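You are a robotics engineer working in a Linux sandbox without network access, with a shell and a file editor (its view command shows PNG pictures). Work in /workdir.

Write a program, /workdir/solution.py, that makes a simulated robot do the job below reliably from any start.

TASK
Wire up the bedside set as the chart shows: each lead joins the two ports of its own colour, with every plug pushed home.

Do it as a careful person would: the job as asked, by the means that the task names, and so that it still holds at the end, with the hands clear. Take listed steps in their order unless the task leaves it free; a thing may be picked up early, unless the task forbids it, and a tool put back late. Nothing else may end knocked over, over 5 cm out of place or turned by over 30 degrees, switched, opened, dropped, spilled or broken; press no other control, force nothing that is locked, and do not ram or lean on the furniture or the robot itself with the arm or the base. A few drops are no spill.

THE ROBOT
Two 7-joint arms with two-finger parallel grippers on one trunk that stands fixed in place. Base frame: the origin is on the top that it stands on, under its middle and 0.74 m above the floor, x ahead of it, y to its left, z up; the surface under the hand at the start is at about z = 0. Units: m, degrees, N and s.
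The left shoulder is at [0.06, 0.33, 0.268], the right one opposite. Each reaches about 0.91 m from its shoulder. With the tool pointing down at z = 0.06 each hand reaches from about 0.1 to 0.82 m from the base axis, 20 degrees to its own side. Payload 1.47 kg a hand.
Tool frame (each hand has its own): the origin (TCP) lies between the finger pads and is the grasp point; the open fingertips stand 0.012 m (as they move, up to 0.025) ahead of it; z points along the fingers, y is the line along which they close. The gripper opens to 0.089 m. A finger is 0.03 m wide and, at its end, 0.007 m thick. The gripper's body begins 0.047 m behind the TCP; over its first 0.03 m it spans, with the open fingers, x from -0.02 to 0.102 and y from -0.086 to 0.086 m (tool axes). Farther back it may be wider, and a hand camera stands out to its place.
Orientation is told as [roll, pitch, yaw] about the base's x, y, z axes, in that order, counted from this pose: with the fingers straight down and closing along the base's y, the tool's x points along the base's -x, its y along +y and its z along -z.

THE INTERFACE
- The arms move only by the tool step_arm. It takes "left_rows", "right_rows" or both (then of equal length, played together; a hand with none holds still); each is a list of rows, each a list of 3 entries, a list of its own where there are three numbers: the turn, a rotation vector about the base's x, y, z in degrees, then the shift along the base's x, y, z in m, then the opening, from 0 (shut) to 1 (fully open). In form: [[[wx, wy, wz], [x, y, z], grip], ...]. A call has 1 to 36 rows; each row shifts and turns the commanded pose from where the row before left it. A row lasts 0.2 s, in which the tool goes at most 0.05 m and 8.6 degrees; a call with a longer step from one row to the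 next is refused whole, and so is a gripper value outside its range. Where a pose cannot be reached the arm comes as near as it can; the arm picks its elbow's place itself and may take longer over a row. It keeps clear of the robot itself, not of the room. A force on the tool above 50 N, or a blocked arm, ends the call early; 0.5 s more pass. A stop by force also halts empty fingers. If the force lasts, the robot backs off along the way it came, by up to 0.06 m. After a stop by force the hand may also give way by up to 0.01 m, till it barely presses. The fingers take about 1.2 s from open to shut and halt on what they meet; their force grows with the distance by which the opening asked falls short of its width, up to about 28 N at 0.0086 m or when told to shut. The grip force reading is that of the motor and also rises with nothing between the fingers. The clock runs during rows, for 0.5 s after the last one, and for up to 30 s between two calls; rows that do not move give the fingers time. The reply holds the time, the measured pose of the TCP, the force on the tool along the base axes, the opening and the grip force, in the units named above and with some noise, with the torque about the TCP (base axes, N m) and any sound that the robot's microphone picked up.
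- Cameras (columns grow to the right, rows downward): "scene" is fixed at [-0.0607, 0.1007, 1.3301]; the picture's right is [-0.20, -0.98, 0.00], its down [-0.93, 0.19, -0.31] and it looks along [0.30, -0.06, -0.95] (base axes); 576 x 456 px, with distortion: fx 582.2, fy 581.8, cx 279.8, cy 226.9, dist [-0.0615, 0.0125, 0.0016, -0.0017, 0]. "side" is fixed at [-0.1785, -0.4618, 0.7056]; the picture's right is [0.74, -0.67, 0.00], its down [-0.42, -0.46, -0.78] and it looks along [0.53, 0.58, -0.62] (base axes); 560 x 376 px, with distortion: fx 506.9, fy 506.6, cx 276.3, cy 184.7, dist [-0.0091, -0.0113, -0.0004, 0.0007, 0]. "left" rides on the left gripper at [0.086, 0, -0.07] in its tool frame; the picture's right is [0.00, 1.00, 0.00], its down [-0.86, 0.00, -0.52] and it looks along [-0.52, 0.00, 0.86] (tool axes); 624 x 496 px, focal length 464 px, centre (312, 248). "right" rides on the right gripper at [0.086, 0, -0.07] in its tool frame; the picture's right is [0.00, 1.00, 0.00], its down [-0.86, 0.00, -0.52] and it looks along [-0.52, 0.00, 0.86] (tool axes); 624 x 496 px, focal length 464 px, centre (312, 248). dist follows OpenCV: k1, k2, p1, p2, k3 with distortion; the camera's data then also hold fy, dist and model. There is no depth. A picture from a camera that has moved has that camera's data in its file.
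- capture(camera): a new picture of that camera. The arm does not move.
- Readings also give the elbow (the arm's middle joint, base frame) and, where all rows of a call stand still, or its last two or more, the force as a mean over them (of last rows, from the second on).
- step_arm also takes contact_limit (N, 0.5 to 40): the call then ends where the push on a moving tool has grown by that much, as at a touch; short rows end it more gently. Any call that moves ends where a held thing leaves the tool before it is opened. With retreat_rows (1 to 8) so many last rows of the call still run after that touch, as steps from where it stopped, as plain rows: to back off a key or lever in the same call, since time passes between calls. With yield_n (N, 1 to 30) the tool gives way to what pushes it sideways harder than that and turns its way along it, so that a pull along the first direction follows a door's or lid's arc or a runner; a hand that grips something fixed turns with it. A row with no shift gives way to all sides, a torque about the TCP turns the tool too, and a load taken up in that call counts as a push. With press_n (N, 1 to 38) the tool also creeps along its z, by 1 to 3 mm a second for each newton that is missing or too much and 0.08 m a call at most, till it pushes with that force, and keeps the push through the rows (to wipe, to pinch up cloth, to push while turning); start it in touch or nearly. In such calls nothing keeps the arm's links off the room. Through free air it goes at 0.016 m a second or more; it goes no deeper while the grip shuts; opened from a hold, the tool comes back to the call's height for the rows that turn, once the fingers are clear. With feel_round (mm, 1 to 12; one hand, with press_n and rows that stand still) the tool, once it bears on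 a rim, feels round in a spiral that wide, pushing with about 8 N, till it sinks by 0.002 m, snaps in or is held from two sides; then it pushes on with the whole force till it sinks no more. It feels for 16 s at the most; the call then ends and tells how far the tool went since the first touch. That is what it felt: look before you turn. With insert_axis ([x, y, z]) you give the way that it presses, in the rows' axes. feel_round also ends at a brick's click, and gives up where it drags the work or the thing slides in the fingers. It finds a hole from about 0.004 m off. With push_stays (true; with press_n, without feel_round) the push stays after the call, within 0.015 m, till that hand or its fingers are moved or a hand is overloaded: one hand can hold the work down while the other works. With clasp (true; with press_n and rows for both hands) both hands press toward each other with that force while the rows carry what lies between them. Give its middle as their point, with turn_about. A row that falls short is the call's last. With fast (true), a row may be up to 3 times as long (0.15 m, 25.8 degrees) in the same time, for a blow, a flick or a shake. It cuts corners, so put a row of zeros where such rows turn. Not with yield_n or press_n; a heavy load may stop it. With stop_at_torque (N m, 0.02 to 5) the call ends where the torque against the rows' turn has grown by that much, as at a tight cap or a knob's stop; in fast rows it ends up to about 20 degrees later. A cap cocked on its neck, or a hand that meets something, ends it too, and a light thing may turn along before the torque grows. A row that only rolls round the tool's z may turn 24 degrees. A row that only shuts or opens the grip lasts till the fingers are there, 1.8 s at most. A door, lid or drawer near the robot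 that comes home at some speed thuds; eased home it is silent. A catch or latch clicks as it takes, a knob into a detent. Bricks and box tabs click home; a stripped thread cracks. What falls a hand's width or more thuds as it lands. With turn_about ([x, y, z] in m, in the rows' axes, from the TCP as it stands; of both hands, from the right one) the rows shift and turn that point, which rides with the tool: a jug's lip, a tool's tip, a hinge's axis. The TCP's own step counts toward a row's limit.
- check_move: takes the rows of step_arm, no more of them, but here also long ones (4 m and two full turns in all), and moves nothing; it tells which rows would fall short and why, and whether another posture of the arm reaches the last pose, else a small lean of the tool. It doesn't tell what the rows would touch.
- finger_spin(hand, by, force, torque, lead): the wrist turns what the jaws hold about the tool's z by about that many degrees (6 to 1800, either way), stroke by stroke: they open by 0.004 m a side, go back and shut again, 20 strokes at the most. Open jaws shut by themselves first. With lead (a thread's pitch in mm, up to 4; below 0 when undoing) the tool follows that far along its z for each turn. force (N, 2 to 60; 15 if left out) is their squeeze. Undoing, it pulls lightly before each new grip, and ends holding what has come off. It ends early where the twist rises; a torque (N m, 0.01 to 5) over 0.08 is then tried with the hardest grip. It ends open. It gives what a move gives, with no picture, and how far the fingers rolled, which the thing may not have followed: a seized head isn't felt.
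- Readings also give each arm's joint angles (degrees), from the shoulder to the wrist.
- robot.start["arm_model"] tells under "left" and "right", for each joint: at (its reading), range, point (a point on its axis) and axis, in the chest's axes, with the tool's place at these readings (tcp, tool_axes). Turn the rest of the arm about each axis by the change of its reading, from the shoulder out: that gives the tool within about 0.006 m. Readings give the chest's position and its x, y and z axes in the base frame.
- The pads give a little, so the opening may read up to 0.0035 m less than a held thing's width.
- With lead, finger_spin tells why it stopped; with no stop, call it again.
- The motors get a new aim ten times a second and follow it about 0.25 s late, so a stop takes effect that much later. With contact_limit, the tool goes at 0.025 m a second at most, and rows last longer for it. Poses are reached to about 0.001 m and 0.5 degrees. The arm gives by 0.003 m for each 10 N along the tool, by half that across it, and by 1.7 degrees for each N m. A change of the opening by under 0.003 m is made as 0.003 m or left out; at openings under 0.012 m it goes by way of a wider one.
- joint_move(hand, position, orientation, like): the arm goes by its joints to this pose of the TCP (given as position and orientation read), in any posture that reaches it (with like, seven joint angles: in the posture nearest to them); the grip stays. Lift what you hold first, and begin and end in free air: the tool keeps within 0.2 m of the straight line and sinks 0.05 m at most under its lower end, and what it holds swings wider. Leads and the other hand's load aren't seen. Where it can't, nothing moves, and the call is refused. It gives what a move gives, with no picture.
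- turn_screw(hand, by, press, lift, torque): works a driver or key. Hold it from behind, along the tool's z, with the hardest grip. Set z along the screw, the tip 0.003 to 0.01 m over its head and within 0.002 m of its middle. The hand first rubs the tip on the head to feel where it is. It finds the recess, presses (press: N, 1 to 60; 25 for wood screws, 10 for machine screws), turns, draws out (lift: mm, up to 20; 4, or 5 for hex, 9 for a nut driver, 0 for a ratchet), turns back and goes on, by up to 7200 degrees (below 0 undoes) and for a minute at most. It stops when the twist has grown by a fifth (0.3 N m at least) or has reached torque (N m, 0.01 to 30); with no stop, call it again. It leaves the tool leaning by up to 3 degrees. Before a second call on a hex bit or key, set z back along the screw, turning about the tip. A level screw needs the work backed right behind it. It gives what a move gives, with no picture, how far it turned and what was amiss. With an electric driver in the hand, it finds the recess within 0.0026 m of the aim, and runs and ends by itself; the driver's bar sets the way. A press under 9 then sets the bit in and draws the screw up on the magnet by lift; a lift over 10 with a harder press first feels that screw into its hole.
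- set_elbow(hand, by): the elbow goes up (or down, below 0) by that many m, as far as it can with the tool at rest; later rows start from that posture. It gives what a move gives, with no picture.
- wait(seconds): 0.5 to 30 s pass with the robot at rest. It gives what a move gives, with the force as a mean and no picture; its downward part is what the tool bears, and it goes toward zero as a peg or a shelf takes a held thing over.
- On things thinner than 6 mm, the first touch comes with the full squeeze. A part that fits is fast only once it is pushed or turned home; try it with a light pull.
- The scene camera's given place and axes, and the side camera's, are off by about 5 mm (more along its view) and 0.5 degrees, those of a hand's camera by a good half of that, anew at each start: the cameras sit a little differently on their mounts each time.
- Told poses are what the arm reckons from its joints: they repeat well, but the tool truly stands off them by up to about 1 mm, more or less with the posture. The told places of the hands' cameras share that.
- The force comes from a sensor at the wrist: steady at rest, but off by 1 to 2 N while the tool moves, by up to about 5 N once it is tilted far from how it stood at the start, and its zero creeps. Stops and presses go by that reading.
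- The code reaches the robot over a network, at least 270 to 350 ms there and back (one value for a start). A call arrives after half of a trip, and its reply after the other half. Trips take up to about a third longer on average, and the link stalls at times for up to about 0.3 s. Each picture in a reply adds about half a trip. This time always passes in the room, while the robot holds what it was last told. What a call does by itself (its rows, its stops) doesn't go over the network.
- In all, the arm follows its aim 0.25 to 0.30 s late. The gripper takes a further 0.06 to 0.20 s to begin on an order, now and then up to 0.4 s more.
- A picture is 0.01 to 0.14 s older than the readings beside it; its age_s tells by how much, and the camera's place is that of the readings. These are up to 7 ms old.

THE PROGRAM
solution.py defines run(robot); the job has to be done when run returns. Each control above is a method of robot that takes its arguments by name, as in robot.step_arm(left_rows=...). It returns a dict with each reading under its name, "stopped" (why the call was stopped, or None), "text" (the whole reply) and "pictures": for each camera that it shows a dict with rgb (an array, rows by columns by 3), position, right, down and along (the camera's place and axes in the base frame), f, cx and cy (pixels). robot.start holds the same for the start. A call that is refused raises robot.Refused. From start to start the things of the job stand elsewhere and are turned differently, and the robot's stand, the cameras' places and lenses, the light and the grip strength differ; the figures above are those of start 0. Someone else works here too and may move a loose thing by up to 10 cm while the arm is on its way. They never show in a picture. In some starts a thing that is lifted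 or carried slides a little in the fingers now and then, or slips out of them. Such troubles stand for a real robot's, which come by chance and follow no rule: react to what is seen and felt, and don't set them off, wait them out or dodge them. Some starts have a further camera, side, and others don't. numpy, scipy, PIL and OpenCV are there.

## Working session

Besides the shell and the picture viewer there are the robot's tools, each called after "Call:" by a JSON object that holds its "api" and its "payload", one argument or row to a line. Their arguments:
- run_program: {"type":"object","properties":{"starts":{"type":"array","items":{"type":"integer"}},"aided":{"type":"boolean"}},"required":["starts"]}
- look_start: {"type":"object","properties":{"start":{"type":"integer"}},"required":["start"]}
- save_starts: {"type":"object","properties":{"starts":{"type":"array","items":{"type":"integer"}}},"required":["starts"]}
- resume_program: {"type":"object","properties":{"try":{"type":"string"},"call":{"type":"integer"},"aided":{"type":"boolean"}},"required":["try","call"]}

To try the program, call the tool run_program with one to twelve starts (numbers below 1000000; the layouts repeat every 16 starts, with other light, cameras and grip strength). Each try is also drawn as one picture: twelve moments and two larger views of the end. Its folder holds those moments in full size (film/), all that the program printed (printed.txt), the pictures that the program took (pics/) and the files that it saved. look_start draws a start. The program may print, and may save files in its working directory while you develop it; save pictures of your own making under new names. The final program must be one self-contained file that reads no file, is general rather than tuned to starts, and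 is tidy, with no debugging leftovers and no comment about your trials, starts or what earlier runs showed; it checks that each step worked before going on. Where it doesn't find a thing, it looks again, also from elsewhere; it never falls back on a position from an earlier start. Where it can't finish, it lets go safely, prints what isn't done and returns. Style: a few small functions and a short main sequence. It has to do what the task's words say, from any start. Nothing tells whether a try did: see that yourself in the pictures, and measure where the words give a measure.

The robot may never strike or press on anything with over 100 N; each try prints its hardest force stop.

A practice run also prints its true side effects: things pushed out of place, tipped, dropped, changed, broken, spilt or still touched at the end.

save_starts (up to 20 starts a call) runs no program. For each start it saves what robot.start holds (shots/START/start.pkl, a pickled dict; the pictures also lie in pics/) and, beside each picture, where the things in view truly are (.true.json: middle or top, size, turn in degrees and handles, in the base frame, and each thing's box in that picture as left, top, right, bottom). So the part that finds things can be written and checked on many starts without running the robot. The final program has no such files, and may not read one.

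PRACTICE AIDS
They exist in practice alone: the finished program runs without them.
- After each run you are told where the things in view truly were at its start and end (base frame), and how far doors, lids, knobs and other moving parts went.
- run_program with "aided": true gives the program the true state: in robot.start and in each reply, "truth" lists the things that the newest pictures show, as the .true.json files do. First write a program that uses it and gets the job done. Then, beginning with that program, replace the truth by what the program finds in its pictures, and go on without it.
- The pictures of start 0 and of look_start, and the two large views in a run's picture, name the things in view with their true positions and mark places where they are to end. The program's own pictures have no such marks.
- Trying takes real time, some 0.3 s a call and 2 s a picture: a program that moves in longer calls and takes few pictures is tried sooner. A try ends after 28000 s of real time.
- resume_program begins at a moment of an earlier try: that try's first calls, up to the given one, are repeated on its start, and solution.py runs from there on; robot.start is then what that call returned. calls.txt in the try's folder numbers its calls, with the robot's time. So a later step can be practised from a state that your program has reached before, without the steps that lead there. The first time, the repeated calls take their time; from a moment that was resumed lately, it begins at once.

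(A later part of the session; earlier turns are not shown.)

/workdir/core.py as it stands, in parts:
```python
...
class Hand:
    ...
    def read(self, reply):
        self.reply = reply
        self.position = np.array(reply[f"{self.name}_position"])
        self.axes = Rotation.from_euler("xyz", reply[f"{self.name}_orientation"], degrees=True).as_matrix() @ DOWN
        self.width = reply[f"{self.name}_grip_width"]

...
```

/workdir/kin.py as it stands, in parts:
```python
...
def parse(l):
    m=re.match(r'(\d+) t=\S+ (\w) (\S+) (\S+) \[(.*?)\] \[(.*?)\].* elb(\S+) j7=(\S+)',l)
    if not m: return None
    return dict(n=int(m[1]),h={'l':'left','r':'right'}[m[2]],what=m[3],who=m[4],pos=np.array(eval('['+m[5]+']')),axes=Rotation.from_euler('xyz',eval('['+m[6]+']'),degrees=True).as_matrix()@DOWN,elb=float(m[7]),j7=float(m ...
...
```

```bash
cd /workdir && wc -l core.py dbg.py && sed -n 1,330p core.py
```

```text
  963 core.py
   70 dbg.py
 1033 total
"""Wires up the bedside set: both plugs of every lead go home in the ports of its colour.

The hand cameras find the ports once and the loose plugs anew before every pick. A plug that
can't be taken where it lies is first moved to a free spot. Lengths in m, angles in degrees.
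"""
from collections import Counter, namedtuple
from dataclasses import dataclass, field, replace
from itertools import product

import cv2
import numpy as np
from scipy.optimize import least_squares, minimize
from scipy.spatial import cKDTree
from scipy.spatial.transform import Rotation

# The leads and ports.
Kind = namedtuple("Kind", "label hue saturation width height nose boxy")
KINDS = {
    "red": Kind(1, 3, 0.42, 0.0125, 0.0125, 0.010, False),
    "yellow": Kind(2, 46, 0.50, 0.016, 0.014, 0.013, True),
    "green": Kind(3, 136, 0.32, 0.0125, 0.0125, 0.014, False),
    "blue": Kind(4, 221, 0.36, 0.016, 0.014, 0.013, True),
}
PLAIN, HIDDEN = 0, 5                # pixel labels beside those of the four colours
BODY, BOOT, CORD = 0.028, 0.010, 0.004
PATCH, PATCH_HEIGHT = 0.028, 0.036  # the coloured square round a port, and roughly how high it sits
DEVICE_HEIGHT = 0.11
LEAST_MATCH = 0.15                  # of a plug's outline with the picture

# The gripper.
DOWN = np.diag([-1.0, 1.0, -1.0])   # tool axes with the fingers straight down
FULL_OPENING = 0.089
TIP, HALF_FINGER = 0.0247, 0.0135   # a nearly shut fingertip: how far ahead of the TCP, half its width
OPEN_TIP = np.array([0.0129, 0.050, 0.012])  # near edge of a wide open fingertip, tool frame
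GRIP_BACK = 0.007                   # the pads hold a plug this far behind the middle of its body
PUSH_LEAN = -8                      # leaning back keeps the gripper's body off the devices
HOVER = 0.16                        # the TCP's height for moves over the devices
RUN_UP = 0.04                       # a carried plug is lined up this far before its seat
UP, STILL = np.array([0.0, 0.0, 1.0]), np.zeros(3)
MAX_ROUNDS = 45


# ---------------------------------------------------------------- geometry

def turned(heading, lean=0.0):
    (ch, cl), (sh, sl) = np.cos(np.radians([heading, lean])), np.sin(np.radians([heading, lean]))
    return np.array([[ch * cl, -sh, ch * sl], [sh * cl, ch, sh * sl], [-sl, 0, cl]])


def direction(heading):
    return turned(heading)[:, 0]


def heading_of(vector):
    return np.degrees(np.arctan2(vector[1], vector[0]))


def wrapped(angle):
    return (angle + 180) % 360 - 180


def level(point, height):
    return np.array([point[0], point[1], height])


def apart(a, b):
    """Distance as seen from above."""
    return np.linalg.norm((a - b)[..., :2], axis=-1)


def turn_between(axes, new_axes):
    return Rotation.from_matrix(new_axes @ axes.T).as_rotvec(degrees=True)


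Pose = namedtuple("Pose", "position axes")


def tool_pose(position, heading, lean):
    return Pose(np.array(position), turned(heading, lean) @ DOWN)


def at_level(pose, height):
    return Pose(level(pose.position, height), pose.axes)


@dataclass(eq=False)
class Port:
    colour: str
    place: np.ndarray               # middle of the hole
    heading: float                  # the way in
    state: str = "empty"            # "empty", "loose" or "home"
    depth: float = 0.0018           # how far ahead of its seat the plug is seen when it is home
    mate: "Port" = None             # the port for the lead's other end
    setbacks: Counter = field(default_factory=Counter)

    @property
    def inward(self):
        return direction(self.heading)

    @property
    def seat(self):
        return self.place - self.inward * BODY / 2

    @property
    def span(self):
        return apart(self.place, self.mate.place)

    def gap(self, points):
        """How far points are in front of the devices."""
        return (self.place - points) @ self.inward


@dataclass(eq=False)
class Plug:
    colour: str
    centre: np.ndarray              # middle of its body
    heading: float                  # the way its nose points
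    match: float
    cord: list                      # points along the cord, from the plug on
    port: Port = None
    covers: int = 0                 # how many other plugs its cord would come to lie on, once it is in
    cords_to_come: np.ndarray = None  # points where the other leads' cords will then hang


# ---------------------------------------------------------------- pictures

def colour_labels(rgb):
    """Labels each pixel by lead colour, with the table top as the grey reference."""
    smooth = cv2.GaussianBlur(rgb.astype(np.float32), (0, 0), 0.7)
    table = np.median(smooth[: len(rgb) // 2: 4, ::4].reshape(-1, 3), axis=0)
    hue, saturation, value = cv2.split(cv2.cvtColor(smooth / np.maximum(table, 1), cv2.COLOR_RGB2HSV))
    labels = np.where(value < 0.33, HIDDEN, PLAIN).astype(np.uint8)
    for kind in KINDS.values():
        strong = (saturation > kind.saturation) & (saturation * value > 0.14)
        labels[strong & (np.abs(wrapped(hue - kind.hue)) < 20)] = kind.label
    return labels


class View:
    """A hand camera's picture: its colour labels and its geometry in the base frame."""

    def __init__(self, picture, shift=(0, 0, 0)):
        self.axes = np.array([picture["right"], picture["down"], picture["along"]])
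        self.origin = np.array(picture["position"]) + shift @ self.axes
        self.focal, self.centre = picture["f"], np.array([picture["cx"], picture["cy"]])
        self.labels = colour_labels(picture["rgb"])

    def scale(self, points):
        """Pixels per metre at the points."""
        return self.focal / np.maximum((points - self.origin) @ self.axes[2], 0.01)

    def project(self, points):
        return self.centre + (points - self.origin) @ self.axes[:2].T * self.scale(points)[..., None]

    def ray(self, pixels):
        return (pixels - self.centre) / self.focal @ self.axes[:2] + self.axes[2]

    def at_height(self, pixels, height):
        ray = self.ray(pixels)
        return self.origin + ray * ((height - self.origin[2]) / np.minimum(ray[..., 2], -0.05))[..., None]

    def mask(self, colour):
        return (self.labels == KINDS[colour].label).astype(np.uint8)

    def paint(self, image, corners, value):
        cv2.fillConvexPoly(image, np.round(self.project(corners)).astype(np.int32), value)

    def hide_patch(self, port):
        square = np.array([[0, -1, -1], [0, -1, 1], [0, 1, 1], [0, 1, -1]]) * (PATCH / 2 + 0.004)
        self.paint(self.labels, port.place + square @ turned(port.heading).T, HIDDEN)

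    def evidence(self, colour):
        """Per pixel: 1 for this colour, -1 for plain background, 0 where something may hide it."""
        others = sum(self.mask(other) for other in KINDS if other != colour)
        plain = (self.labels == PLAIN) & (cv2.dilate(others, np.ones((5, 5))) == 0)
        image = self.mask(colour).astype(np.float32) - plain
        image[[0, -1]] = image[:, [0, -1]] = 0
        return cv2.GaussianBlur(image, (0, 0), 0.8)


def pixels_of(mask):
    return np.argwhere(mask)[:, ::-1]


def fingertip_pixels(pictures):
    """The open fingertips: the ends of the two areas that stay dark in all of the pictures."""
    brightest = np.max([picture["rgb"].max(axis=2) for picture in pictures], axis=0)
    grey = cv2.GaussianBlur(brightest.astype(np.float32), (0, 0), 0.8)
    dark = grey < 0.7 * np.percentile(grey, 4) + 0.3 * np.median(grey)
    _, areas, stats, _ = cv2.connectedComponentsWithStats(dark.astype(np.uint8))
    tips = []
    for area in np.argsort(-stats[1:, cv2.CC_STAT_AREA])[:2] + 1:
        rows, columns = np.nonzero(areas == area)
        end = np.argmax(np.bincount(rows) >= 12)
        tips.append((columns[(rows >= end) & (rows < end + 4)].mean(), end))
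    return np.array(sorted(tips))


def port_sightings(view, colour):
    """Squares of this colour with a hole in them, each as (rough place, ray origin, ray)."""
    contours, tree = cv2.findContours(view.mask(colour), cv2.RETR_CCOMP, cv2.CHAIN_APPROX_NONE)
    least, most = (0.1, 0.5) if KINDS[colour].boxy else (0.015, 0.18)
    for number, contour in enumerate(contours):
        outer, hole = tree[0, number, 3], cv2.moments(contour)
        if outer >= 0 and hole["m00"] >= 6:
            pixel = np.array([hole["m10"], hole["m01"]]) / hole["m00"]
            place, ray = view.at_height(pixel, PATCH_HEIGHT), view.ray(pixel)
            patch = cv2.contourArea(contours[outer])
            if 0.35 < patch / (PATCH * view.scale(place)) ** 2 < 1.4 and least < hole["m00"] / patch < most:
                yield place, view.origin, ray / np.linalg.norm(ray)


def port_places(views, colour):
    """Where the rays of two or more sightings cross; the two best seen of such places."""
    sightings, places = [s for view in views for s in port_sightings(view, colour)], []
    groups = [[s for s in sightings if apart(s[0], seed[0]) < 0.018] for seed in sightings]
    for group in sorted((group for group in groups if len(group) > 1), key=len, reverse=True):
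        across = [np.eye(3) - np.outer(ray, ray) for _, _, ray in group]
        place = np.linalg.lstsq(sum(across), sum(a @ s[1] for a, s in zip(across, group)), rcond=None)[0]
        if abs(place[2] - PATCH_HEIGHT) < 0.015 and all(apart(place, other) > PATCH for other in places):
            places.append(place)
    return places[:2]


def plug_parts(kind):
    """Corner points of a plug's body and boot, about the body's middle, with x toward the nose."""
    angles = np.radians(np.arange(0, 360, 30))
    circle = np.column_stack([np.cos(angles), np.sin(angles)])
    section = np.clip(1.3 * circle, -1, 1) if kind.boxy else circle

    def ring(x, shape, width, height):
        return np.column_stack([np.full(len(shape), x), shape * [width / 2, height / 2]])

    body = [ring(x, section, kind.width, kind.height) for x in (-BODY / 2, BODY / 2)]
    boot = [ring(-BODY / 2, circle, 0.008, 0.008), ring(-BODY / 2 - BOOT, circle, 0.0055, 0.0055)]
    return np.array([np.vstack(body), np.vstack(boot)])


PARTS = {colour: plug_parts(kind) for colour, kind in KINDS.items()}
AHEAD = np.array([list(product((0.024, 0.032), (-0.005, 0.005), (-0.004, 0)))])  # where a lead has ended


def outline_match(view, evidence, parts, centre, heading):
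    """Mean evidence (-1 to 1) under the outline that these parts of a plug have in this pose."""
    middle = view.project(centre)
    if np.any(middle < 0) or np.any(middle > np.array(evidence.shape[::-1]) - 1):
        return -1.0
    outlines = view.project(centre + parts @ turned(heading).T) - middle
    half = int(min(np.abs(outlines).max(), 200)) + 3
    cover = np.zeros((2 * half + 1, 2 * half + 1), np.uint8)
    for outline in np.round((outlines + half) * 16).astype(np.int32):
        cv2.fillConvexPoly(cover, cv2.convexHull(outline), 255, cv2.LINE_AA, 4)
    return float((cv2.getRectSubPix(evidence, cover.shape, tuple(middle)) * cover).sum() / cover.sum())


def trace_cord(view, colour, centre, heading):
    """Follows the cord from a lying plug's boot on, also under cords that cross it."""
    points = view.at_height(pixels_of(view.mask(colour)), CORD / 2)
    tree, way = cKDTree(points), -direction(heading)
    cord = [level(centre + way * (BODY / 2 + BOOT), CORD / 2)]
    leaps = np.array([0.006, 0.012, 0.018, 0.026])
    while len(cord) < 28:
        ahead = tree.query_ball_point(cord[-1] + np.outer(leaps, way), np.maximum(0.35 * leaps, 0.0048))
        near = next((near for near in ahead if len(near) >= 5), None)
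        if near is None:
            break
        cord.append(points[near].mean(axis=0))
        way = direction(heading_of(cord[-1] - cord[-2]))
    return cord


def fit_plug(view, colour, guess, headings):
    """The plug lying on the table that best explains the picture near a guess."""
    evidence, height = view.evidence(colour), KINDS[colour].height / 2

    def misfit(pose):
        return -outline_match(view, evidence, PARTS[colour], level(pose, height), pose[2])

    def fitted(pose):
        simplex = pose + np.vstack([np.zeros(3), np.diag([0.003, 0.003, 10])])
        fit = minimize(misfit, pose, method="Nelder-Mead", options={"initial_simplex": simplex, "maxfev": 120})
        centre, heading = level(fit.x, height), wrapped(fit.x[2])
        cord_ahead = max(outline_match(view, np.maximum(evidence, 0), AHEAD, centre, heading), 0)
        return Plug(colour, centre, heading, -fit.fun - cord_ahead, trace_cord(view, colour, centre, heading))

    poses = sorted((level(guess, heading) for heading in headings), key=misfit)[:4]
    return max(map(fitted, poses), key=lambda plug: plug.match + 0.02 * min(len(plug.cord), 6))


def seen_ahead(view, colour, centre, heading):
    """How far ahead of this pose a plug's rear half is seen, or None if no plug is there."""
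    evidence = view.evidence(colour)
    front = np.array([[0, -1, 0], [0, 1, 0], [2, 1, 0], [2, -1, 0]]) * 0.03
    view.paint(evidence, centre + front @ turned(heading).T, 0)
    offsets = np.arange(-0.014, 0.008, 0.00025)
    matches = np.array([outline_match(view, evidence, PARTS[colour], centre + offset * direction(heading), heading)
                        for offset in offsets])
    offset = offsets[matches > matches.max() - 0.004].mean()
    return offset if matches.max() > 0.12 and offset > -0.012 else None


def is_loose(plug, view, ports):
    """Whether a fit is a plug on the table, and neither a plugged one nor a mark on a device."""
    plugged = [view.at_height(view.project(port.seat + ahead * port.inward), plug.centre[2])
               for port in ports if port.state != "empty" for ahead in (-0.01, 0, 0.01, 0.02)]
    return (plug.match > LEAST_MATCH and len(plug.cord) > 1 and ports[0].gap(plug.centre) > -0.12
            and ports[0].gap(np.array(plug.cord)).max() > 0.025
            and all(apart(plug.centre, place) > 0.012 for place in plugged))


def thickest_places(view, colour):
    """The few pixels where the lead looks thickest: its plugs are among them, even half hidden."""
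    thick = cv2.GaussianBlur(view.mask(colour).astype(np.float32), (0, 0), 0.004 * view.focal / view.origin[2])
    peaks = (thick > 0.3) & (thick == cv2.dilate(thick, np.ones((15, 15))))
    return pixels_of(peaks)[np.argsort(-thick[peaks])[:6]]


def lying_plugs(views, ports):
    """The loose plugs of the lead for this pair of ports, each paired with an empty port."""
    colour, empty = ports[0].colour, [port for port in ports if port.state == "empty"]
    found, plugs = [], []
    for view in views if empty else []:
        for pixel in thickest_places(view, colour):
            plug = fit_plug(view, colour, view.at_height(pixel, KINDS[colour].height / 2), range(0, 360, 30))
            if is_loose(plug, view, ports):
                found.append(plug)
    for plug in sorted(found, key=lambda plug: -plug.match):
        if len(plugs) < len(empty) and all(apart(plug.centre, other.centre) > 0.02 for other in plugs):
            plugs.append(plug)
    if len(plugs) == 1:
```

```bash
cd /workdir && sed -n 330,680p core.py
```

```text
    if len(plugs) == 1:
        empty = [min(empty, key=lambda port: apart(port.place, plugs[0].centre))]
    for plug, port in zip(sorted(plugs, key=lambda p: p.centre[1]), sorted(empty, key=lambda p: p.place[1])):
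        plug.port = port
    return plugs


def clutter(views, ports, plug):
    """Points on all leads but for this plug and its own stretch of cord; plugged cords hang high."""
    own = [(plug.centre + x * direction(plug.heading), KINDS[plug.colour].width / 2 + 0.0065)
           for x in (-0.011, 0, 0.011)] + [(point, 0.0065) for point in plug.cord]
    points = []
    for view, colour in product(views, KINDS):
        mask = view.mask(colour)
        for centre, radius in own if colour == plug.colour else []:
            cv2.circle(mask, tuple(int(round(v)) for v in view.project(centre)), int(radius * view.scale(centre)) + 1, 0, -1)
        pixels = pixels_of(cv2.morphologyEx(mask, cv2.MORPH_OPEN, np.ones((2, 2))))[::2]
        height = np.full(len(pixels), CORD)
        for port in ports:
            if port.colour == colour and port.state != "empty":
                away = apart(view.at_height(pixels, port.place[2]), port.place)
                height = np.maximum(height, np.interp(away, [0.06, 0.17], [port.place[2], CORD]))
        points.append(view.at_height(pixels, height))
    return np.vstack(points)


# ---------------------------------------------------------------- the arms

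class Arm:
    """An arm's kinematics, worked out for many postures (rows of seven joint angles) at once."""

    def __init__(self, start, name):
        model = start["arm_model"][name]
        self.side = 1 if name == "left" else -1
        self.rest, self.limits = np.array(model["at"]), np.array(model["range"])
        self.points = np.vstack([model["point"], model["tcp"]]) + start["chest position"]
        self.joint_axes, self.tool_axes = np.array(model["axis"]), np.array(model["tool_axes"]).T
        self.shoulder = self.points[0]
        self.outer_limit = self.side * self.shoulder[1] + 0.05  # the joints stay within this, off the side walls

    def frames(self, postures):
        """The places of the joints and the TCP, the joints' axes and the tool's axes."""
        turn, points, axes = np.eye(3), [np.tile(self.shoulder, (len(postures), 1))], []
        for n, angles in enumerate((postures - self.rest).T):
            turn = turn @ Rotation.from_rotvec(np.outer(angles, self.joint_axes[n]), degrees=True).as_matrix()
            axes.append(turn @ self.joint_axes[n])
            points.append(points[-1] + turn @ (self.points[n + 1] - self.points[n]))
        return np.stack(points, axis=1), np.stack(axes, axis=1), turn @ self.tool_axes

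    def strain(self, postures, points):
        """Grows near the joints' limits, the side walls and the camera mast; infinite if too near."""
        to_limits = np.minimum(postures - self.limits[:, 0], self.limits[:, 1] - postures) - [5, 5, 5, 2, 5, 5, 5]
        to_wall = self.outer_limit - self.side * points[:, 3:5, 1]
        to_mast = apart(np.linspace(points[:, 3], points[:, 4], 4, axis=1), STILL) - 0.2
        return sum(weight * np.where(ease < 0, np.inf, np.maximum(1 - ease, 0) ** 2).sum(axis=1)
                   for weight, ease in ((1, to_limits / 10), (4, to_wall / 0.04), (1, to_mast / 0.04)))

    def follow(self, postures, poses):
        """Leads postures through poses with the least joint motion, as rows do: (postures, worst strain)."""
        worst = np.zeros(len(postures))
        for position, axes in poses:
            for _ in range(25):
                points, joint_axes, tool_axes = self.frames(postures)
                worst = np.maximum(worst, self.strain(postures, points))
                turn = Rotation.from_matrix(axes @ tool_axes.swapaxes(1, 2)).as_rotvec()
                error = np.hstack([position - points[:, 7], turn])
                steps = np.linalg.norm(error * [25, 25, 25, 4, 4, 4], axis=1)
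                if steps.max() < 0.03:
                    break
                jacobian = np.dstack([np.cross(joint_axes, points[:, 7:] - points[:, :7]), joint_axes])
                change = (error / np.maximum(steps, 1)[:, None])[:, None] @ np.linalg.pinv(jacobian, 0.01)
                postures = postures + np.degrees(change[:, 0])
            worst[steps >= 0.03] = np.inf
        return postures, worst

    def bearing(self, position):
        """How far the arm has to swing inward to face a point."""
        return -self.side * heading_of(position - self.shoulder)

    def stretch(self, position):
        """A cost for reaching across to the other arm's side."""
        bearing = self.bearing(position)
        return 0.004 * bearing + 0.15 * max(bearing - 58, 0) + 40 * max(apart(position, self.shoulder) - 0.6, 0)

    def best_posture(self, poses):
        """The posture at the first pose from which rows lead most easily through the others, or None."""
        bearing, heading = self.bearing(poses[0].position), heading_of(-poses[0].axes[:, 0])
        swivels = np.arange(-72.0, 73, 12)
        seeds = np.array([[bearing + s, -30, -s, 135, 0, 60, bearing + self.side * heading - 180] for s in swivels])
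        postures = wrapped(self.follow(seeds, poses[:1])[0])
        cost = self.follow(postures, poses)[1] + np.abs(swivels) / 200
        return postures[cost.argmin()] if np.isfinite(cost.min()) else None

    def reaches(self, poses):
        return self.best_posture(poses) is not None


class Hand:
    """One arm with its gripper and camera; keeps track of the commanded pose (aim)."""

    def __init__(self, robot, name):
        self.robot, self.name, self.arm = robot, name, Arm(robot.start, name)
        self.opening, self.parked, self.other = FULL_OPENING, False, None
        self.camera_shift = np.zeros(3)
        self.read(robot.start)
        self.aim, self.aim_axes = self.position, self.axes
        self.first_sight = View(robot.start["pictures"][name]), self.position, self.axes

    def read(self, reply):
        self.reply = reply
        self.position = np.array(reply[f"{self.name}_position"])
        self.axes = Rotation.from_euler("xyz", reply[f"{self.name}_orientation"], degrees=True).as_matrix() @ DOWN
        self.width = reply[f"{self.name}_grip_width"]

    def expect(self, reply, position, axes):
        """Takes in the reply to a move toward this pose; tells whether the tool got there."""
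        self.read(reply)
        arrived = (not reply["stopped"] and np.linalg.norm(self.position - position) < 0.004
                   and Rotation.from_matrix(self.axes @ axes.T).magnitude() < np.radians(3))
        self.aim, self.aim_axes = (position, axes) if arrived else (self.position, self.axes)
        return arrived

    def row(self, turn, shift):
        return [turn.tolist(), shift.tolist(), float(self.opening / FULL_OPENING)]

    def step(self, turn, shift, count, **options):
        rows = [self.row(turn / count, shift / count)] * count
        reply = self.robot.step_arm(**{f"{self.name}_rows": rows}, **options)
        axes = Rotation.from_rotvec(turn, degrees=True).as_matrix() @ self.aim_axes
        return self.expect(reply, self.aim + shift, axes)

    def move(self, position, axes=None, pace=0.025, **options):
        """Goes straight to a pose, by at most pace in a row; tells whether it arrived."""
        turn, shift = STILL if axes is None else turn_between(self.aim_axes, axes), position - self.aim
        count = int(max(np.linalg.norm(shift) / pace, np.linalg.norm(turn) / 8)) + 1
        return self.step(turn, shift, min(count, 36), **options)

    def grip(self, opening):
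        self.opening = opening
        self.step(STILL, STILL, 1)

    def can_follow(self, poses):
        """The robot's own word on whether rows lead through these poses."""
        rows = [self.row(turn_between(a.axes, b.axes), b.position - a.position)
                for a, b in zip([Pose(self.aim, self.aim_axes)] + poses, poses)]
        return "every row is in reach" in self.robot.check_move(**{f"{self.name}_rows": rows})["text"]

    def travel(self, pose, then=()):
        """Goes through free air to a pose, in a posture fit for the poses that follow; tells whether it arrived."""
        posture = self.arm.best_posture([pose, *then])
        if posture is None:
            return False
        self.parked = False
        orientation = Rotation.from_matrix(pose.axes @ DOWN).as_euler("xyz", degrees=True)
        try:
            reply = self.robot.joint_move(hand=self.name, position=pose.position.tolist(),
                                          orientation=orientation.tolist(), like=posture.tolist())
        except self.robot.Refused:
            return False
        return self.expect(reply, *pose)

    def park(self):
        """Gets out of the other arm's way, low enough for the wrist to stay under the wall shelf."""
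        side = self.arm.side
        if not self.parked:
            self.parked = self.travel(tool_pose([0.33, side * (self.arm.outer_limit - 0.07), 0.44], side * 60, 0))

    def withdraw(self, opening):
        """Lets go and rises clear; where a taut cord clings to the fingers, gives way to it first."""
        self.grip(opening)
        back = level(self.aim_axes[:, 0], 0)
        self.move(self.aim + 0.04 * UP + 0.003 * back, contact_limit=3)
        for _ in range(6):
            pull = level(self.reply[f"{self.name}_ft_force"], 0)
            if np.linalg.norm(pull) > 2.5:
                self.move(self.aim + 0.015 * direction(heading_of(pull)), contact_limit=4)
            if self.move(level(self.aim + 0.01 * back, HOVER), contact_limit=3):
                break
        else:
            self.move(level(self.aim, HOVER), pace=0.003)
        self.grip(FULL_OPENING)

    def picture(self):
        return self.robot.capture(camera=self.name)["pictures"][self.name]

    def look(self, ports=()):
        view = View(self.picture(), self.camera_shift)
        for port in ports:
            view.hide_patch(port)
        return view

    def calibrate(self, pictures):
        """Finds how far the camera sits off its told place from where it sees the open fingertips."""
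        (view, position, axes), tips = self.first_sight, fingertip_pixels(pictures)
        points = position + OPEN_TIP * [[1, -1, 1], [1, 1, 1]] @ axes.T
        if len(tips) == 2:
            fit = least_squares(lambda shift: (view.project(points - shift @ view.axes) - tips).ravel(), np.zeros(3))
            if np.abs(fit.fun).max() < 6 and np.linalg.norm(fit.x) < 0.018:
                self.camera_shift = fit.x


# ---------------------------------------------------------------- choosing what to take, and how

@dataclass(eq=False)
class Grasp:
    style: str                      # "insert", or to move it first: "carry" (by the plug), "drag" (by the cord)
    point: np.ndarray               # on the lead, between the pads
    along: float                    # heading of the lead there
    width: float
    lean: float
    cost: float = 0.0
    clearance: float = 0.0007       # of the fingertips over the table
    hand: Hand = None
    skew: float = 0.0               # the fingers' heading against the lead's
    end: Pose = None                # where the tool lets go again

    @property
    def heading(self):
        return wrapped(self.along + self.skew)

    @property
    def opening(self):
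        return max(self.width + 0.009, 0.015) + 2 * HALF_FINGER * abs(np.sin(np.radians(self.skew)))

    def pose(self, point, heading):
        """The tool's pose that has the held point here; on the table, the fingertips just clear it."""
        axes = turned(heading, self.lean) @ DOWN
        rise = -TIP * axes[2, 2] + HALF_FINGER * abs(axes[2, 0]) + self.clearance - self.point[2]
        return Pose(point + axes[:, 2] * rise / axes[2, 2], axes)

    @property
    def start(self):
        return self.pose(self.point, self.heading)

    @property
    def carry_height(self):
        return self.start.position[2] + (0.012 if self.style == "drag" else 0.05)

    def seated(self, port):
        return self.pose(port.seat - GRIP_BACK * port.inward, port.heading)

    def route(self, end):
        """The poses that the tool goes through, from above the lead to above where it lets go."""
        run_up = RUN_UP * end.axes[:, 0] if self.style == "insert" else 0
        return [at_level(self.start, HOVER), self.start, at_level(self.start, self.carry_height),
                Pose(level(end.position + run_up, self.carry_height), end.axes), end, at_level(end, HOVER)]


def clear_of_devices(grasp, port):
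    (position, axes), side = grasp.start, grasp.opening / 2
    corners = np.array([[-HALF_FINGER, side + 0.008, TIP], [-0.016, side + 0.03, -0.02],
                        [-0.02, 0.06, -0.05], [0.11, 0.06, -0.05], [-0.04, 0.02, -0.08]])
    corners = position + np.vstack([corners, corners * [1, -1, 1]]) @ axes.T
    return port.gap(corners[corners[:, 2] < DEVICE_HEIGHT]).min() > 0.004


def crowding(grasp, points):
    """A cost for other things where the fingers go, or across the nose of a plug that is to go in."""
    along, across, _ = ((points - grasp.point) @ turned(grasp.heading)).T
    beside = np.abs(across) - grasp.opening / 2 - 0.006 - 0.25 * points[:, 2]
    if grasp.clearance > CORD:
        beside = np.where(points[:, 2] > CORD, beside, np.abs(across) - grasp.width / 2 - CORD)
    room = np.maximum(np.abs(along) - HALF_FINGER - 0.002, beside)
    if grasp.style == "insert":
        room = np.minimum(room, np.maximum(np.abs(along - 0.015) - 0.022, np.abs(across) - grasp.width / 2))
    least = np.sort(np.append(room, [1, 1, 1]))[2] * 1000
    return np.clip(2 - least, 0, 4) + 0.3 * max(-least, 0)


def holds(plug):
    """How a plug's lead may be held, by either hand; a high hold clears cords that lie beside the plug."""
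    width, way, cord = KINDS[plug.colour].width, direction(plug.heading), plug.cord
    yield Grasp("insert", plug.centre - GRIP_BACK * way, plug.heading, width, PUSH_LEAN, 3 * plug.covers)
    for back in (-0.008, GRIP_BACK, 0.016):
        point, cost = plug.centre - back * way, 1 + 20 * abs(back)
        yield Grasp("carry", point, plug.heading, width, 0, cost + 1, clearance=CORD + 0.0007)
        for lean in (PUSH_LEAN, 0, 18, 30):
            yield Grasp("carry", point, plug.heading, width, lean, cost + 0.02 * abs(lean))
    for n in range(2, len(cord) - 2, 2):
        yield Grasp("drag", cord[n], heading_of(cord[n - 2] - cord[n + 2]), CORD, 0, 1.7 + 0.1 * n)


def grasps(hands, plug, points):
    """All ways for these hands to take a plug's lead, the most promising first."""
    port, options = plug.port, []
    points = points[apart(points, plug.centre) < 0.23]
    for hold, hand, skew in product(holds(plug), hands, range(-24, 25, 8)):
        grasp = replace(hold, hand=hand, skew=skew)
        if 0.1 < apart(grasp.point, hand.arm.shoulder) < 0.72 and clear_of_devices(grasp, port):
            grasp.cost += max(hand.arm.stretch(grasp.point), hand.arm.stretch(port.seat)) + 0.03 * abs(skew)
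            grasp.cost += crowding(grasp, points) + port.setbacks[hand.name, grasp.style]
            options.append(grasp)
    return sorted(options, key=lambda grasp: grasp.cost)


def room_around(places, points):
    """For each row of places, how far the nearest of the points is from them."""
    return cKDTree(np.vstack([points[:, :2], [9, 9]])).query(places[..., :2])[0].min(axis=-1)


def free_spot(grasp, plug, points, turn):
    """Where to let go for the plug to lie clear before its port, turned by so much: (cost, tool's pose)."""
    port, mate = plug.port, plug.port.mate
    grid = np.array(list(product(np.arange(-0.215, -0.04, 0.01), np.arange(-0.15, 0.155, 0.01), [0])))
    spots = level(port.place, plug.centre[2]) + grid @ turned(port.heading).T
    ends = spots + turned(turn) @ (grasp.point - plug.centre)
    shifts, lengths = ends - grasp.point, apart(ends, grasp.point)
    outlines = spots[:, None] + np.outer(np.linspace(-0.03, 0.03, 5), direction(plug.heading + turn))
    costs = 100 * np.maximum(0.035 - room_around(outlines, points), 0)
    costs += 100 * np.maximum(0.03 - room_around(outlines, plug.cords_to_come), 0)
    costs += 5 * apart(grid, np.array([-0.08, 0, 0])) + 3 * lengths + 0.02 * abs(plug.heading + turn - port.heading)
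    costs += 50 * np.maximum(0.272 - apart(spots, grasp.hand.arm.shoulder), 0)
    if mate.state != "empty":
        tether = max(port.span + 0.08, apart(plug.centre, mate.seat) - 0.02)
        costs += 100 * np.maximum(apart(spots, mate.seat) - tether, 0)
    if grasp.style == "drag":
        pulled = shifts @ direction(heading_of(grasp.point - plug.centre))
        ways = grasp.point + shifts[:, None] * np.linspace(0.2, 1, 8)[:, None]
        costs += 100 * np.maximum(np.maximum(0.03, 0.75 * lengths) - pulled, 0)
        costs += 150 * np.maximum(0.025 - room_around(ways, points[points[:, 2] > 0.007]), 0)
    return costs.min(), grasp.pose(ends[costs.argmin()], grasp.along + turn)


def end_choices(grasp, plug, points):
    """Where this grasp may take the plug, each as (cost, tool's pose)."""
    if grasp.style == "insert":
        yield 0, grasp.seated(plug.port)
    elif grasp.hand.arm.reaches([at_level(grasp.start, HOVER), grasp.start]):
        for part in (1, 0.5, 0):
            yield free_spot(grasp, plug, points, part * wrapped(plug.port.heading - plug.heading))


def best_grasp(options, plug, points):
    """The cheapest of the options that the arm can see through to the end, or None."""
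    best = None
    for grasp in options:
        if best and grasp.cost > best.cost - 0.5:
            break
        for cost, end in end_choices(grasp, plug, points):
            if best and grasp.cost + cost >= best.cost:
                break
            if grasp.hand.arm.reaches(grasp.route(end)):
                best = replace(grasp, cost=grasp.cost + cost, end=end)
    return best


def cord_to_come(plug, plugs):
    """Points on the nearer half of the bow that a plug's cord is likely to make once the plug is in."""
    port, mate = plug.port, plug.port.mate
    end, heading = next(((p.centre, p.heading) for p in plugs if p.port is mate), (mate.seat, mate.heading))
    bow, t = 0.09 + 0.5 * port.span, np.linspace(0, 1, 50)[:, None]
```

```bash
cd /workdir && sed -n 680,1100p core.py; cat dbg.py; cat summ.py
```

```text
    bow, t = 0.09 + 0.5 * port.span, np.linspace(0, 1, 50)[:, None]
    curve = ((1 - t) ** 3 * port.seat + 3 * t * (1 - t) ** 2 * (port.seat - bow * port.inward)
             + 3 * t ** 2 * (1 - t) * (end - bow * direction(heading)) + t ** 3 * end)
    return np.vstack([curve[:25], port.place - t * 0.1 * port.inward])


def foresee_cords(plugs):
    cords = {plug: cord_to_come(plug, plugs) for plug in plugs}
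    for plug in plugs:
        others = [other for other in plugs if other.colour != plug.colour]
        plug.covers = sum(apart(cords[plug], other.centre).min() < 0.03 for other in others)
        plug.cords_to_come = np.vstack([np.empty((0, 3))] + [cords[other] for other in others])


def next_pick(hands, views, plugs, ports):
    """The plug to deal with next and its grasp: first those out of reach for plugging in, then the inner leads."""
    foresee_cords(plugs)
    picks = []
    for plug in plugs:
        points = clutter(views, ports, plug)
        options = grasps(hands, plug, points)
        grasp = best_grasp(options, plug, points)
        if grasp:
            pluggable = best_grasp([option for option in options if option.style == "insert"], plug, points)
            urgent = not pluggable and not plug.port.setbacks
            picks.append((grasp.cost + 4 * plug.port.gap(plug.centre) + 8 * plug.port.span - 5 * urgent, plug, grasp))
    return min(picks, key=lambda pick: pick[0])[1:] if picks else (None, None)


# ---------------------------------------------------------------- handling a plug

def pinched(grasp):
    """Whether the fingers are as far apart as the thing that they should hold."""
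    excess = grasp.hand.width - grasp.width
    return -0.003 < excess < 0.005 if grasp.style == "drag" else -0.0013 < excess < 0.0009


def aim_again(plug, planned, ports):
    """Looks at the plug from close by; gives its grasp anew, or None if it can't be had as planned."""
    hand, port = planned.hand, plug.port
    above, axes = at_level(planned.pose(plug.centre - 0.01 * direction(planned.heading), planned.heading), HOVER)
    if not (hand.travel(Pose(above - port.inward * max(0.03 - port.gap(above), 0), axes))
            or hand.travel(at_level(planned.start, HOVER))):
        return None
    view = hand.look(ports)
    fit = fit_plug(view, plug.colour, plug.centre, [plug.heading])
    if fit.match < LEAST_MATCH:
        return None
    seen = replace(plug, centre=fit.centre, heading=fit.heading, cord=fit.cord)
    points = clutter([view], ports, seen)
    return best_grasp([grasp for grasp in grasps([hand], seen, points) if grasp.cost < planned.cost + 3], seen, points)


def feel_down(hand, position):
    """Lowers the tool to just below a position or till the fingers touch; gives how far above it they rest."""
    if hand.position[2] < position[2] + 0.009 or hand.move(position + 0.008 * UP, pace=0.005, contact_limit=4):
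        hand.move(position - 0.003 * UP, pace=0.002, contact_limit=3)
    return hand.position[2] - position[2]


def take(grasp):
    """Sets the fingers down beside the lead, closer if they meet something, and shuts them; tells whether they hold it."""
    hand, position = grasp.hand, grasp.start.position
    above, *route = grasp.route(grasp.end)
    hand.grip(grasp.opening)
    if not (hand.travel(above, route) and hand.can_follow(route) and hand.move(position + 0.055 * UP)):
        return False
    rest = feel_down(hand, position)
    if 0.002 < rest < grasp.width - grasp.clearance - 0.003:
        hand.move(hand.aim + 0.0015 * UP)
        hand.grip(grasp.width + 0.002)
        rest = feel_down(hand, position)
    if rest > 0.003:
        return False
    hand.move(position + np.clip(rest + 0.0007, 0, 0.001) * UP)
    hand.grip(0)
    return pinched(grasp)


def lift(grasp, port):
    hand = grasp.hand
    return hand.move(level(hand.aim - 0.005 * port.inward, grasp.carry_height), contact_limit=6) and pinched(grasp)


def lay_down(hand, pose):
    """Takes what the hand holds to a spot, or not quite as far as the cords let it, and sets it on the table."""
    back = direction(heading_of(hand.aim - pose.position))
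    if not hand.move(*at_level(pose, hand.aim[2]), contact_limit=4):
        hand.move(hand.aim + 0.015 * back, contact_limit=4)
    if hand.width > CORD / 2:
        hand.move(level(hand.aim, pose.position[2] + 0.001), pace=0.004, contact_limit=4)


def bring_to_port(grasp, port):
    """Carries the plug to just before its port; tells whether it is there and still held rightly."""
    hand, (home, axes) = grasp.hand, grasp.end
    run_up = level(home - RUN_UP * port.inward, hand.aim[2])
    if not (hand.move(hand.aim - port.inward * max(port.gap(run_up) - port.gap(hand.aim), 0), contact_limit=5)
            and hand.move(run_up, axes, contact_limit=5)):
        return False
    slid = seen_ahead(hand.look(), port.colour, port.seat + hand.position - home, port.heading)
    if not pinched(grasp) or slid is None or abs(slid - 0.001) > 0.004:
        return False
    return hand.move(home - (KINDS[port.colour].nose + 0.009) * port.inward, contact_limit=5)


def press_on(hand, port):
    """Pushes a plug that is in its hole, letting it find its own line; tells whether it snapped home."""
    hand.step(STILL, STILL, 15, press_n=22, insert_axis=port.inward.tolist(), yield_n=1)
    return "snap" in hand.reply["text"]


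def push_home(grasp, port):
    """Feels for the hole and pushes the plug in; tells whether it snapped home."""
    hand, home, nose = grasp.hand, grasp.end.position, KINDS[port.colour].nose
    hand.move(home - (nose - 0.004) * port.inward, pace=0.003, contact_limit=3)
    hand.step(STILL, STILL, 10, press_n=28, feel_round=min(4 + 2 * port.setbacks["push"], 8),
              insert_axis=port.inward.tolist(), turn_about=(port.place - home).tolist())
    port.setbacks["push"] += 1
    inside = (home - hand.position) @ port.inward < nose - 0.004
    return "snap" in hand.reply["text"] or (inside and press_on(hand, port))


def take_back(grasp, port):
    """Draws the plug away from its port and lays it down before it, for a fresh grip."""
    hand = grasp.hand
    hand.move(hand.aim - port.inward * max(0.055 - port.gap(hand.aim), 0), pace=0.004, contact_limit=20)
    hand.move(level(hand.aim, grasp.carry_height), contact_limit=5)
    lay_down(hand, grasp.pose(level(port.seat - 0.07 * port.inward, grasp.point[2]), port.heading))


def hand_for(hands, port):
    return min(hands, key=lambda hand: apart(hand.arm.shoulder, port.place))


def inspect(hands, port, ports, snapped=False):
    """Sees from close above whether the port has a plug, and as deep as when it snapped home."""
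    hand = hand_for(hands, port)
    hand.other.park()
    hand.travel(tool_pose(level(port.place - 0.035 * port.inward, HOVER), port.heading, 18))
    depth = seen_ahead(hand.look(ports), port.colour, port.seat, port.heading)
    if snapped and depth is not None:
        port.depth = max(depth, -0.001)
    port.state = "empty" if depth is None else "home" if depth > port.depth - 0.0008 else "loose"
    return depth


def work_on(hands, plug, planned, ports):
    """One pick: plugs the plug in, or moves it to where it can be taken. Tells whether it got hold of it."""
    hand, port = planned.hand, plug.port
    hand.other.park()
    grasp = aim_again(plug, planned, ports)
    held = bool(grasp) and take(grasp)
    snapped = False
    if held and not lift(grasp, port):
        lay_down(hand, grasp.start)
    elif held and grasp.style == "insert":
        snapped = bring_to_port(grasp, port) and push_home(grasp, port)
        if not snapped:
            take_back(grasp, port)
    elif held:
        lay_down(hand, grasp.end)
        port.setbacks[hand.name, "insert"] = port.setbacks[hand.other.name, "insert"] = 0
    if grasp:
        hand.withdraw(grasp.opening)
    if held and grasp.style == "insert":
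        inspect(hands, port, ports, snapped)
    if port.state == "empty":
        port.setbacks[hand.name, (grasp or planned).style] += 1
    print(f"{port.colour} plug, {hand.name} hand, {grasp.style if held else 'no hold'}: its port is {port.state}")
    return held


def push_again(hands, port, ports):
    """Takes hold of a plug that sits short of home and pushes it on; if that fails twice, takes it out."""
    hand, kind = hand_for(hands, port), KINDS[port.colour]
    depth = inspect(hands, port, ports)
    if port.state != "loose":
        return
    grasp = Grasp("insert", kind.height / 2 * UP, port.heading, kind.width, PUSH_LEAN, hand=hand)
    home = grasp.seated(port)
    hold = Pose(home.position + min(depth - 0.001, -0.001) * port.inward, home.axes)
    hand.grip(grasp.opening)
    snapped = False
    if hand.travel(at_level(hold, HOVER), [hold, home]) and hand.move(hold.position, pace=0.005, contact_limit=4):
        hand.grip(0)
        snapped = press_on(hand, port)
        port.setbacks["press"] += not snapped
        if not snapped and port.setbacks["press"] % 2 == 0:
            take_back(grasp, port)
    hand.withdraw(grasp.opening)
    inspect(hands, port, ports, snapped)
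    print(f"{port.colour} plug pushed again: its port is {port.state}")


# ---------------------------------------------------------------- the job

def survey(hand, ahead, inward):
    """Views of the devices' fronts from four places low before them."""
    side, pictures = hand.arm.side, []
    hand.other.park()
    for y in (0.32, 0.22, 0.12, 0.02):
        hand.travel(tool_pose([0.30 + 0.1 * y + ahead, side * (y - inward), 0.18], side * 65 * y, -18))
        pictures.append(hand.picture())
    hand.calibrate(pictures)
    return [View(picture, hand.camera_shift) for picture in pictures]


def find_ports(hands):
    """Looks along the devices, if need be again from other places; gives all ports or none."""
    views = []
    for ahead, inward in ((0, 0), (-0.03, 0.06), (0.04, 0.03)):
        views += [view for hand in hands for view in survey(hand, ahead, inward)]
        found = [(colour, place) for colour in KINDS for place in port_places(views, colour)]
        if len(found) == 2 * len(KINDS):
            places = np.array([place for _, place in found])
            heading = -np.degrees(np.arctan(np.polyfit(places[:, 1], places[:, 0], 1)[0]))
            ports = [Port(colour, place, heading) for colour, place in found]
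            for first, second in zip(ports[::2], ports[1::2]):
                first.mate, second.mate = second, first
            return ports
    return []


def look_over(hands, ports, misses):
    """Both hands look down on the table; after rounds without success, from somewhere else."""
    ahead, spread = ((0, 0.17), (-0.05, 0.12), (0.04, 0.21), (-0.08, 0.2))[misses % 4]
    middle = (min(ports, key=lambda p: p.place[1]).place + max(ports, key=lambda p: p.place[1]).place) / 2
    for hand in sorted(hands, key=lambda hand: hand.parked):
        offset = turned(ports[0].heading) @ [ahead - 0.09, hand.arm.side * spread, 0]
        hand.travel(tool_pose(level(middle + offset, 0.36), ports[0].heading, 18))
    return [hand.look(ports) for hand in hands]


def look_closer(hands, ports, misses):
    """A low view of the table before an empty port, from another place after each round without success."""
    empty = [port for port in ports if port.state == "empty"]
    port = empty[misses % len(empty)]
    hand, (back, aside) = hand_for(hands, port), ((0.14, 0.04), (0.09, 0), (0.12, -0.05))[misses // len(empty) % 3]
    hand.other.park()
    hand.travel(tool_pose(level(port.place + turned(port.heading) @ [-back, aside, 0], 0.19), port.heading, 18))
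    return hand.look(ports)


def all_home(hands, ports):
    """The last check: a close look at every port."""
    for port in sorted(ports, key=lambda port: port.place[1]):
        inspect(hands, port, ports)
    return all(port.state == "home" for port in ports)


def wire_up(hands, ports):
    for hand in hands:
        outermost = max(hand.arm.side * port.place[1] for port in ports)
        hand.arm.outer_limit = max(hand.arm.outer_limit, outermost + 0.2)
    misses = 0
    for _ in range(MAX_ROUNDS):
        loose = [port for port in ports if port.state == "loose"]
        if loose:
            push_again(hands, loose[0], ports)
        elif any(port.state == "empty" for port in ports):
            views = look_over(hands, ports, misses)
            if misses:
                views.append(look_closer(hands, ports, misses))
            plugs = [plug for port in ports[::2] for plug in lying_plugs(views, [port, port.mate])]
            plug, grasp = next_pick(hands, views, plugs, ports)
            misses = 0 if plug and work_on(hands, plug, grasp, ports) else misses + 1
        elif all_home(hands, ports):
            return


def run(robot):
    hands = [Hand(robot, "left"), Hand(robot, "right")]
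    hands[0].other, hands[1].other = hands[1], hands[0]
    ports = find_ports(hands)
    if ports:
        wire_up(hands, ports)
    for hand in hands:
        hand.park()
    undone = [f"{port.colour} port at y = {port.place[1]:.2f} is {port.state}" for port in ports if port.state != "home"]
    if not ports or undone:
        print("Not done:", "; ".join(undone) or "the ports were not all found, so no lead is plugged in")
    else:
        print("All eight plugs are home.")


# ---- development wrapper
import pickle as _pk, traceback as _tb, time as _time
_T = []; _LOG = []
def _f(a): return np.array2string(np.array(a, float), precision=4, suppress_small=True, separator=',').replace(' ', '')
class _Spy:
    def __init__(s, r): s._r = r; s.start = r.start; s.Refused = r.Refused; s.n = 0
    def __getattr__(s, name):
        def call(**k):
            import sys
            fr = sys._getframe(1); who = []
            while fr and len(who) < 4:
                if fr.f_code.co_name not in ('step', 'move', 'picture', '<listcomp>', 'wrap', '_travel', 'travel'): who.append(fr.f_code.co_name)
                fr = fr.f_back
            h = k.get('hand') or k.get('camera') or ('left' if 'left_rows' in k else 'right'); s.n += 1
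            try: l = getattr(s._r, name)(**k)
            except s.Refused as e:
                _T.append(f'{s.n} {name} {h} {who[:2]} REFUSED {e} {k.get("position")} {k.get("orientation")}'); raise
            if name == 'capture':
                pic = dict(l['pictures'][h]); pic['png'] = cv2.imencode('.png', pic.pop('rgb'))[1]
                _LOG.append(dict(tag=f'{s.n} ' + [w for w in who if w != 'look'][0], hand=h, pic=pic, truth=l.get('truth')))
            elif name == 'check_move':
                if 'every row is in reach' not in l['text']: _T.append(f'{s.n} check {h} ' + l['text'][:200].replace('\n', ' '))
            else:
                extra = [x[:200] for x in l['text'].split('\n') if not x.startswith(('left', 'right', 'chest', 't:', 'hardest', 'stops so'))]
                _T.append(f"{s.n} t={l['t']:.0f} {h[0]} {name[:5]} {'<'.join(who[:2])} {_f(l[h+'_position'])} {_f(l[h+'_orientation'])} F{_f(l[h+'_ft_force'])} w{l[h+'_grip_width']} elb{l[h+'_elbow'][1]:.3f} j4={l[h+'_joint angles'][3]:.0f} j7={l[h+'_joint angles'][6]:.0f} {('dq%.0f' % np.abs(np.subtract(k['like'], l[h+'_joint angles'])).max()) if 'like' in k else ''} {extra or ''}")
            return l
        return call
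def _d(x):
    if isinstance(x, Plug): return f'Plug({x.colour} {_f(x.centre[:2])} h{x.heading:.0f} m{x.match:.2f} c{len(x.cord)} v{x.covers} ->{x.port.place[1] if x.port else 0:.2f})'
    if isinstance(x, Grasp): return f'Grasp({x.hand.name} {x.style} {_f(x.point[:2])} h{x.along:.0f} sk{x.skew} le{x.lean}{'H' if x.clearance>0.002 else ''} cost{x.cost:.1f} end{_f(x.end.position[:2]) if x.end else 0} h{heading_of(-x.end.axes[:,0]) if x.end else 0:.0f})'
    if isinstance(x, Port): return f'Port({x.colour} {_f(x.place)} {x.heading:.1f})'
    if isinstance(x, (list, tuple)): return '[' + ' '.join(_d(y) for y in x) + ']'
    if isinstance(x, (np.ndarray, float)): return _f(x)
    return str(x)
def _watch(name):
    f = globals()[name]
    def wrap(*a, **k):
        r = f(*a, **k)
        if name != 'lying_plugs' or r: _T.append(f'## {name} {_d(r)}')
        return r
    globals()[name] = wrap
for _n in ('find_ports', 'lying_plugs', 'next_pick', 'aim_again', 'take', 'bring_to_port', 'inspect'): _watch(_n)
_sa = seen_ahead
def seen_ahead(*a):
    import sys
    r = _sa(*a)
    if sys._getframe(1).f_code.co_name == 'bring_to_port': _T.append(f'## inhand {a[1]} {_d(r)}')
    return r
_tr = Hand.travel
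def _travel(s, pose, then=()):
    r = _tr(s, pose, then)
    if not r: _T.append(f'## NOTRAVEL {s.name} {_f(pose.position)}')
    return r
Hand.travel = _travel
_cal = Hand.calibrate
def _calibrate(s, p): _cal(s, p); _T.append(f'## shift {s.name} {_f(s.camera_shift)}')
Hand.calibrate = _calibrate
_print = print
def print(*a):
    _T.append('>> ' + ' '.join(map(str, a)))
    t = ' '.join(map(str, a))
    if 'insert: its port is home' not in t: _print(t)
_run = run
def run(robot):
    try: _run(_Spy(robot))
    except Exception: _print(_tb.format_exc()[-900:])
    finally:
        open('trace.txt', 'w').write('\n'.join(_T) + '\n'); _pk.dump(_LOG, open('log.pkl', 'wb'))
import sys,re,glob
for d in sys.argv[1:]:
    T=open(d+'/trace.txt').read().split('\n')
    P=[l for l in T if l.startswith('>>')]
    bad=[l for l in T if re.search(r'REFUSED|NOTRAVEL|leant|blocked|passed its limit|^\d+ check|left the tool|thud',l)]
    el=[float(m.group(1)) for l in T for m in [re.search(r' r .* elb(-?[\d.]+)',l)] if m]
    j4=[float(m.group(1)) for l in T for m in [re.search(r' j4=(-?[\d.]+)',l)] if m]
    none=sum('next_pick [None' in l for l in T)
    ins=[l.split()[-1] for l in T if l.startswith('## inspect')][-8:]
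    print(d,len(P)-1,'picks',none,'none; elbow',min(el),'j4',max(j4),P[-1][3:40],'depths',[round(float(x)*1000,1) if x!='None' else x for x in ins])
    for l in bad[:6]: print('    ',l[:260])
```

```bash
cd /workdir && cat core.py dbg.py > solution.py && cp core.py core_v4.py && python3 -c "import ast;ast.parse(open('solution.py').read())" && ls runs | tail -3
```

```text
025_start81
025_start84
025_start91
```

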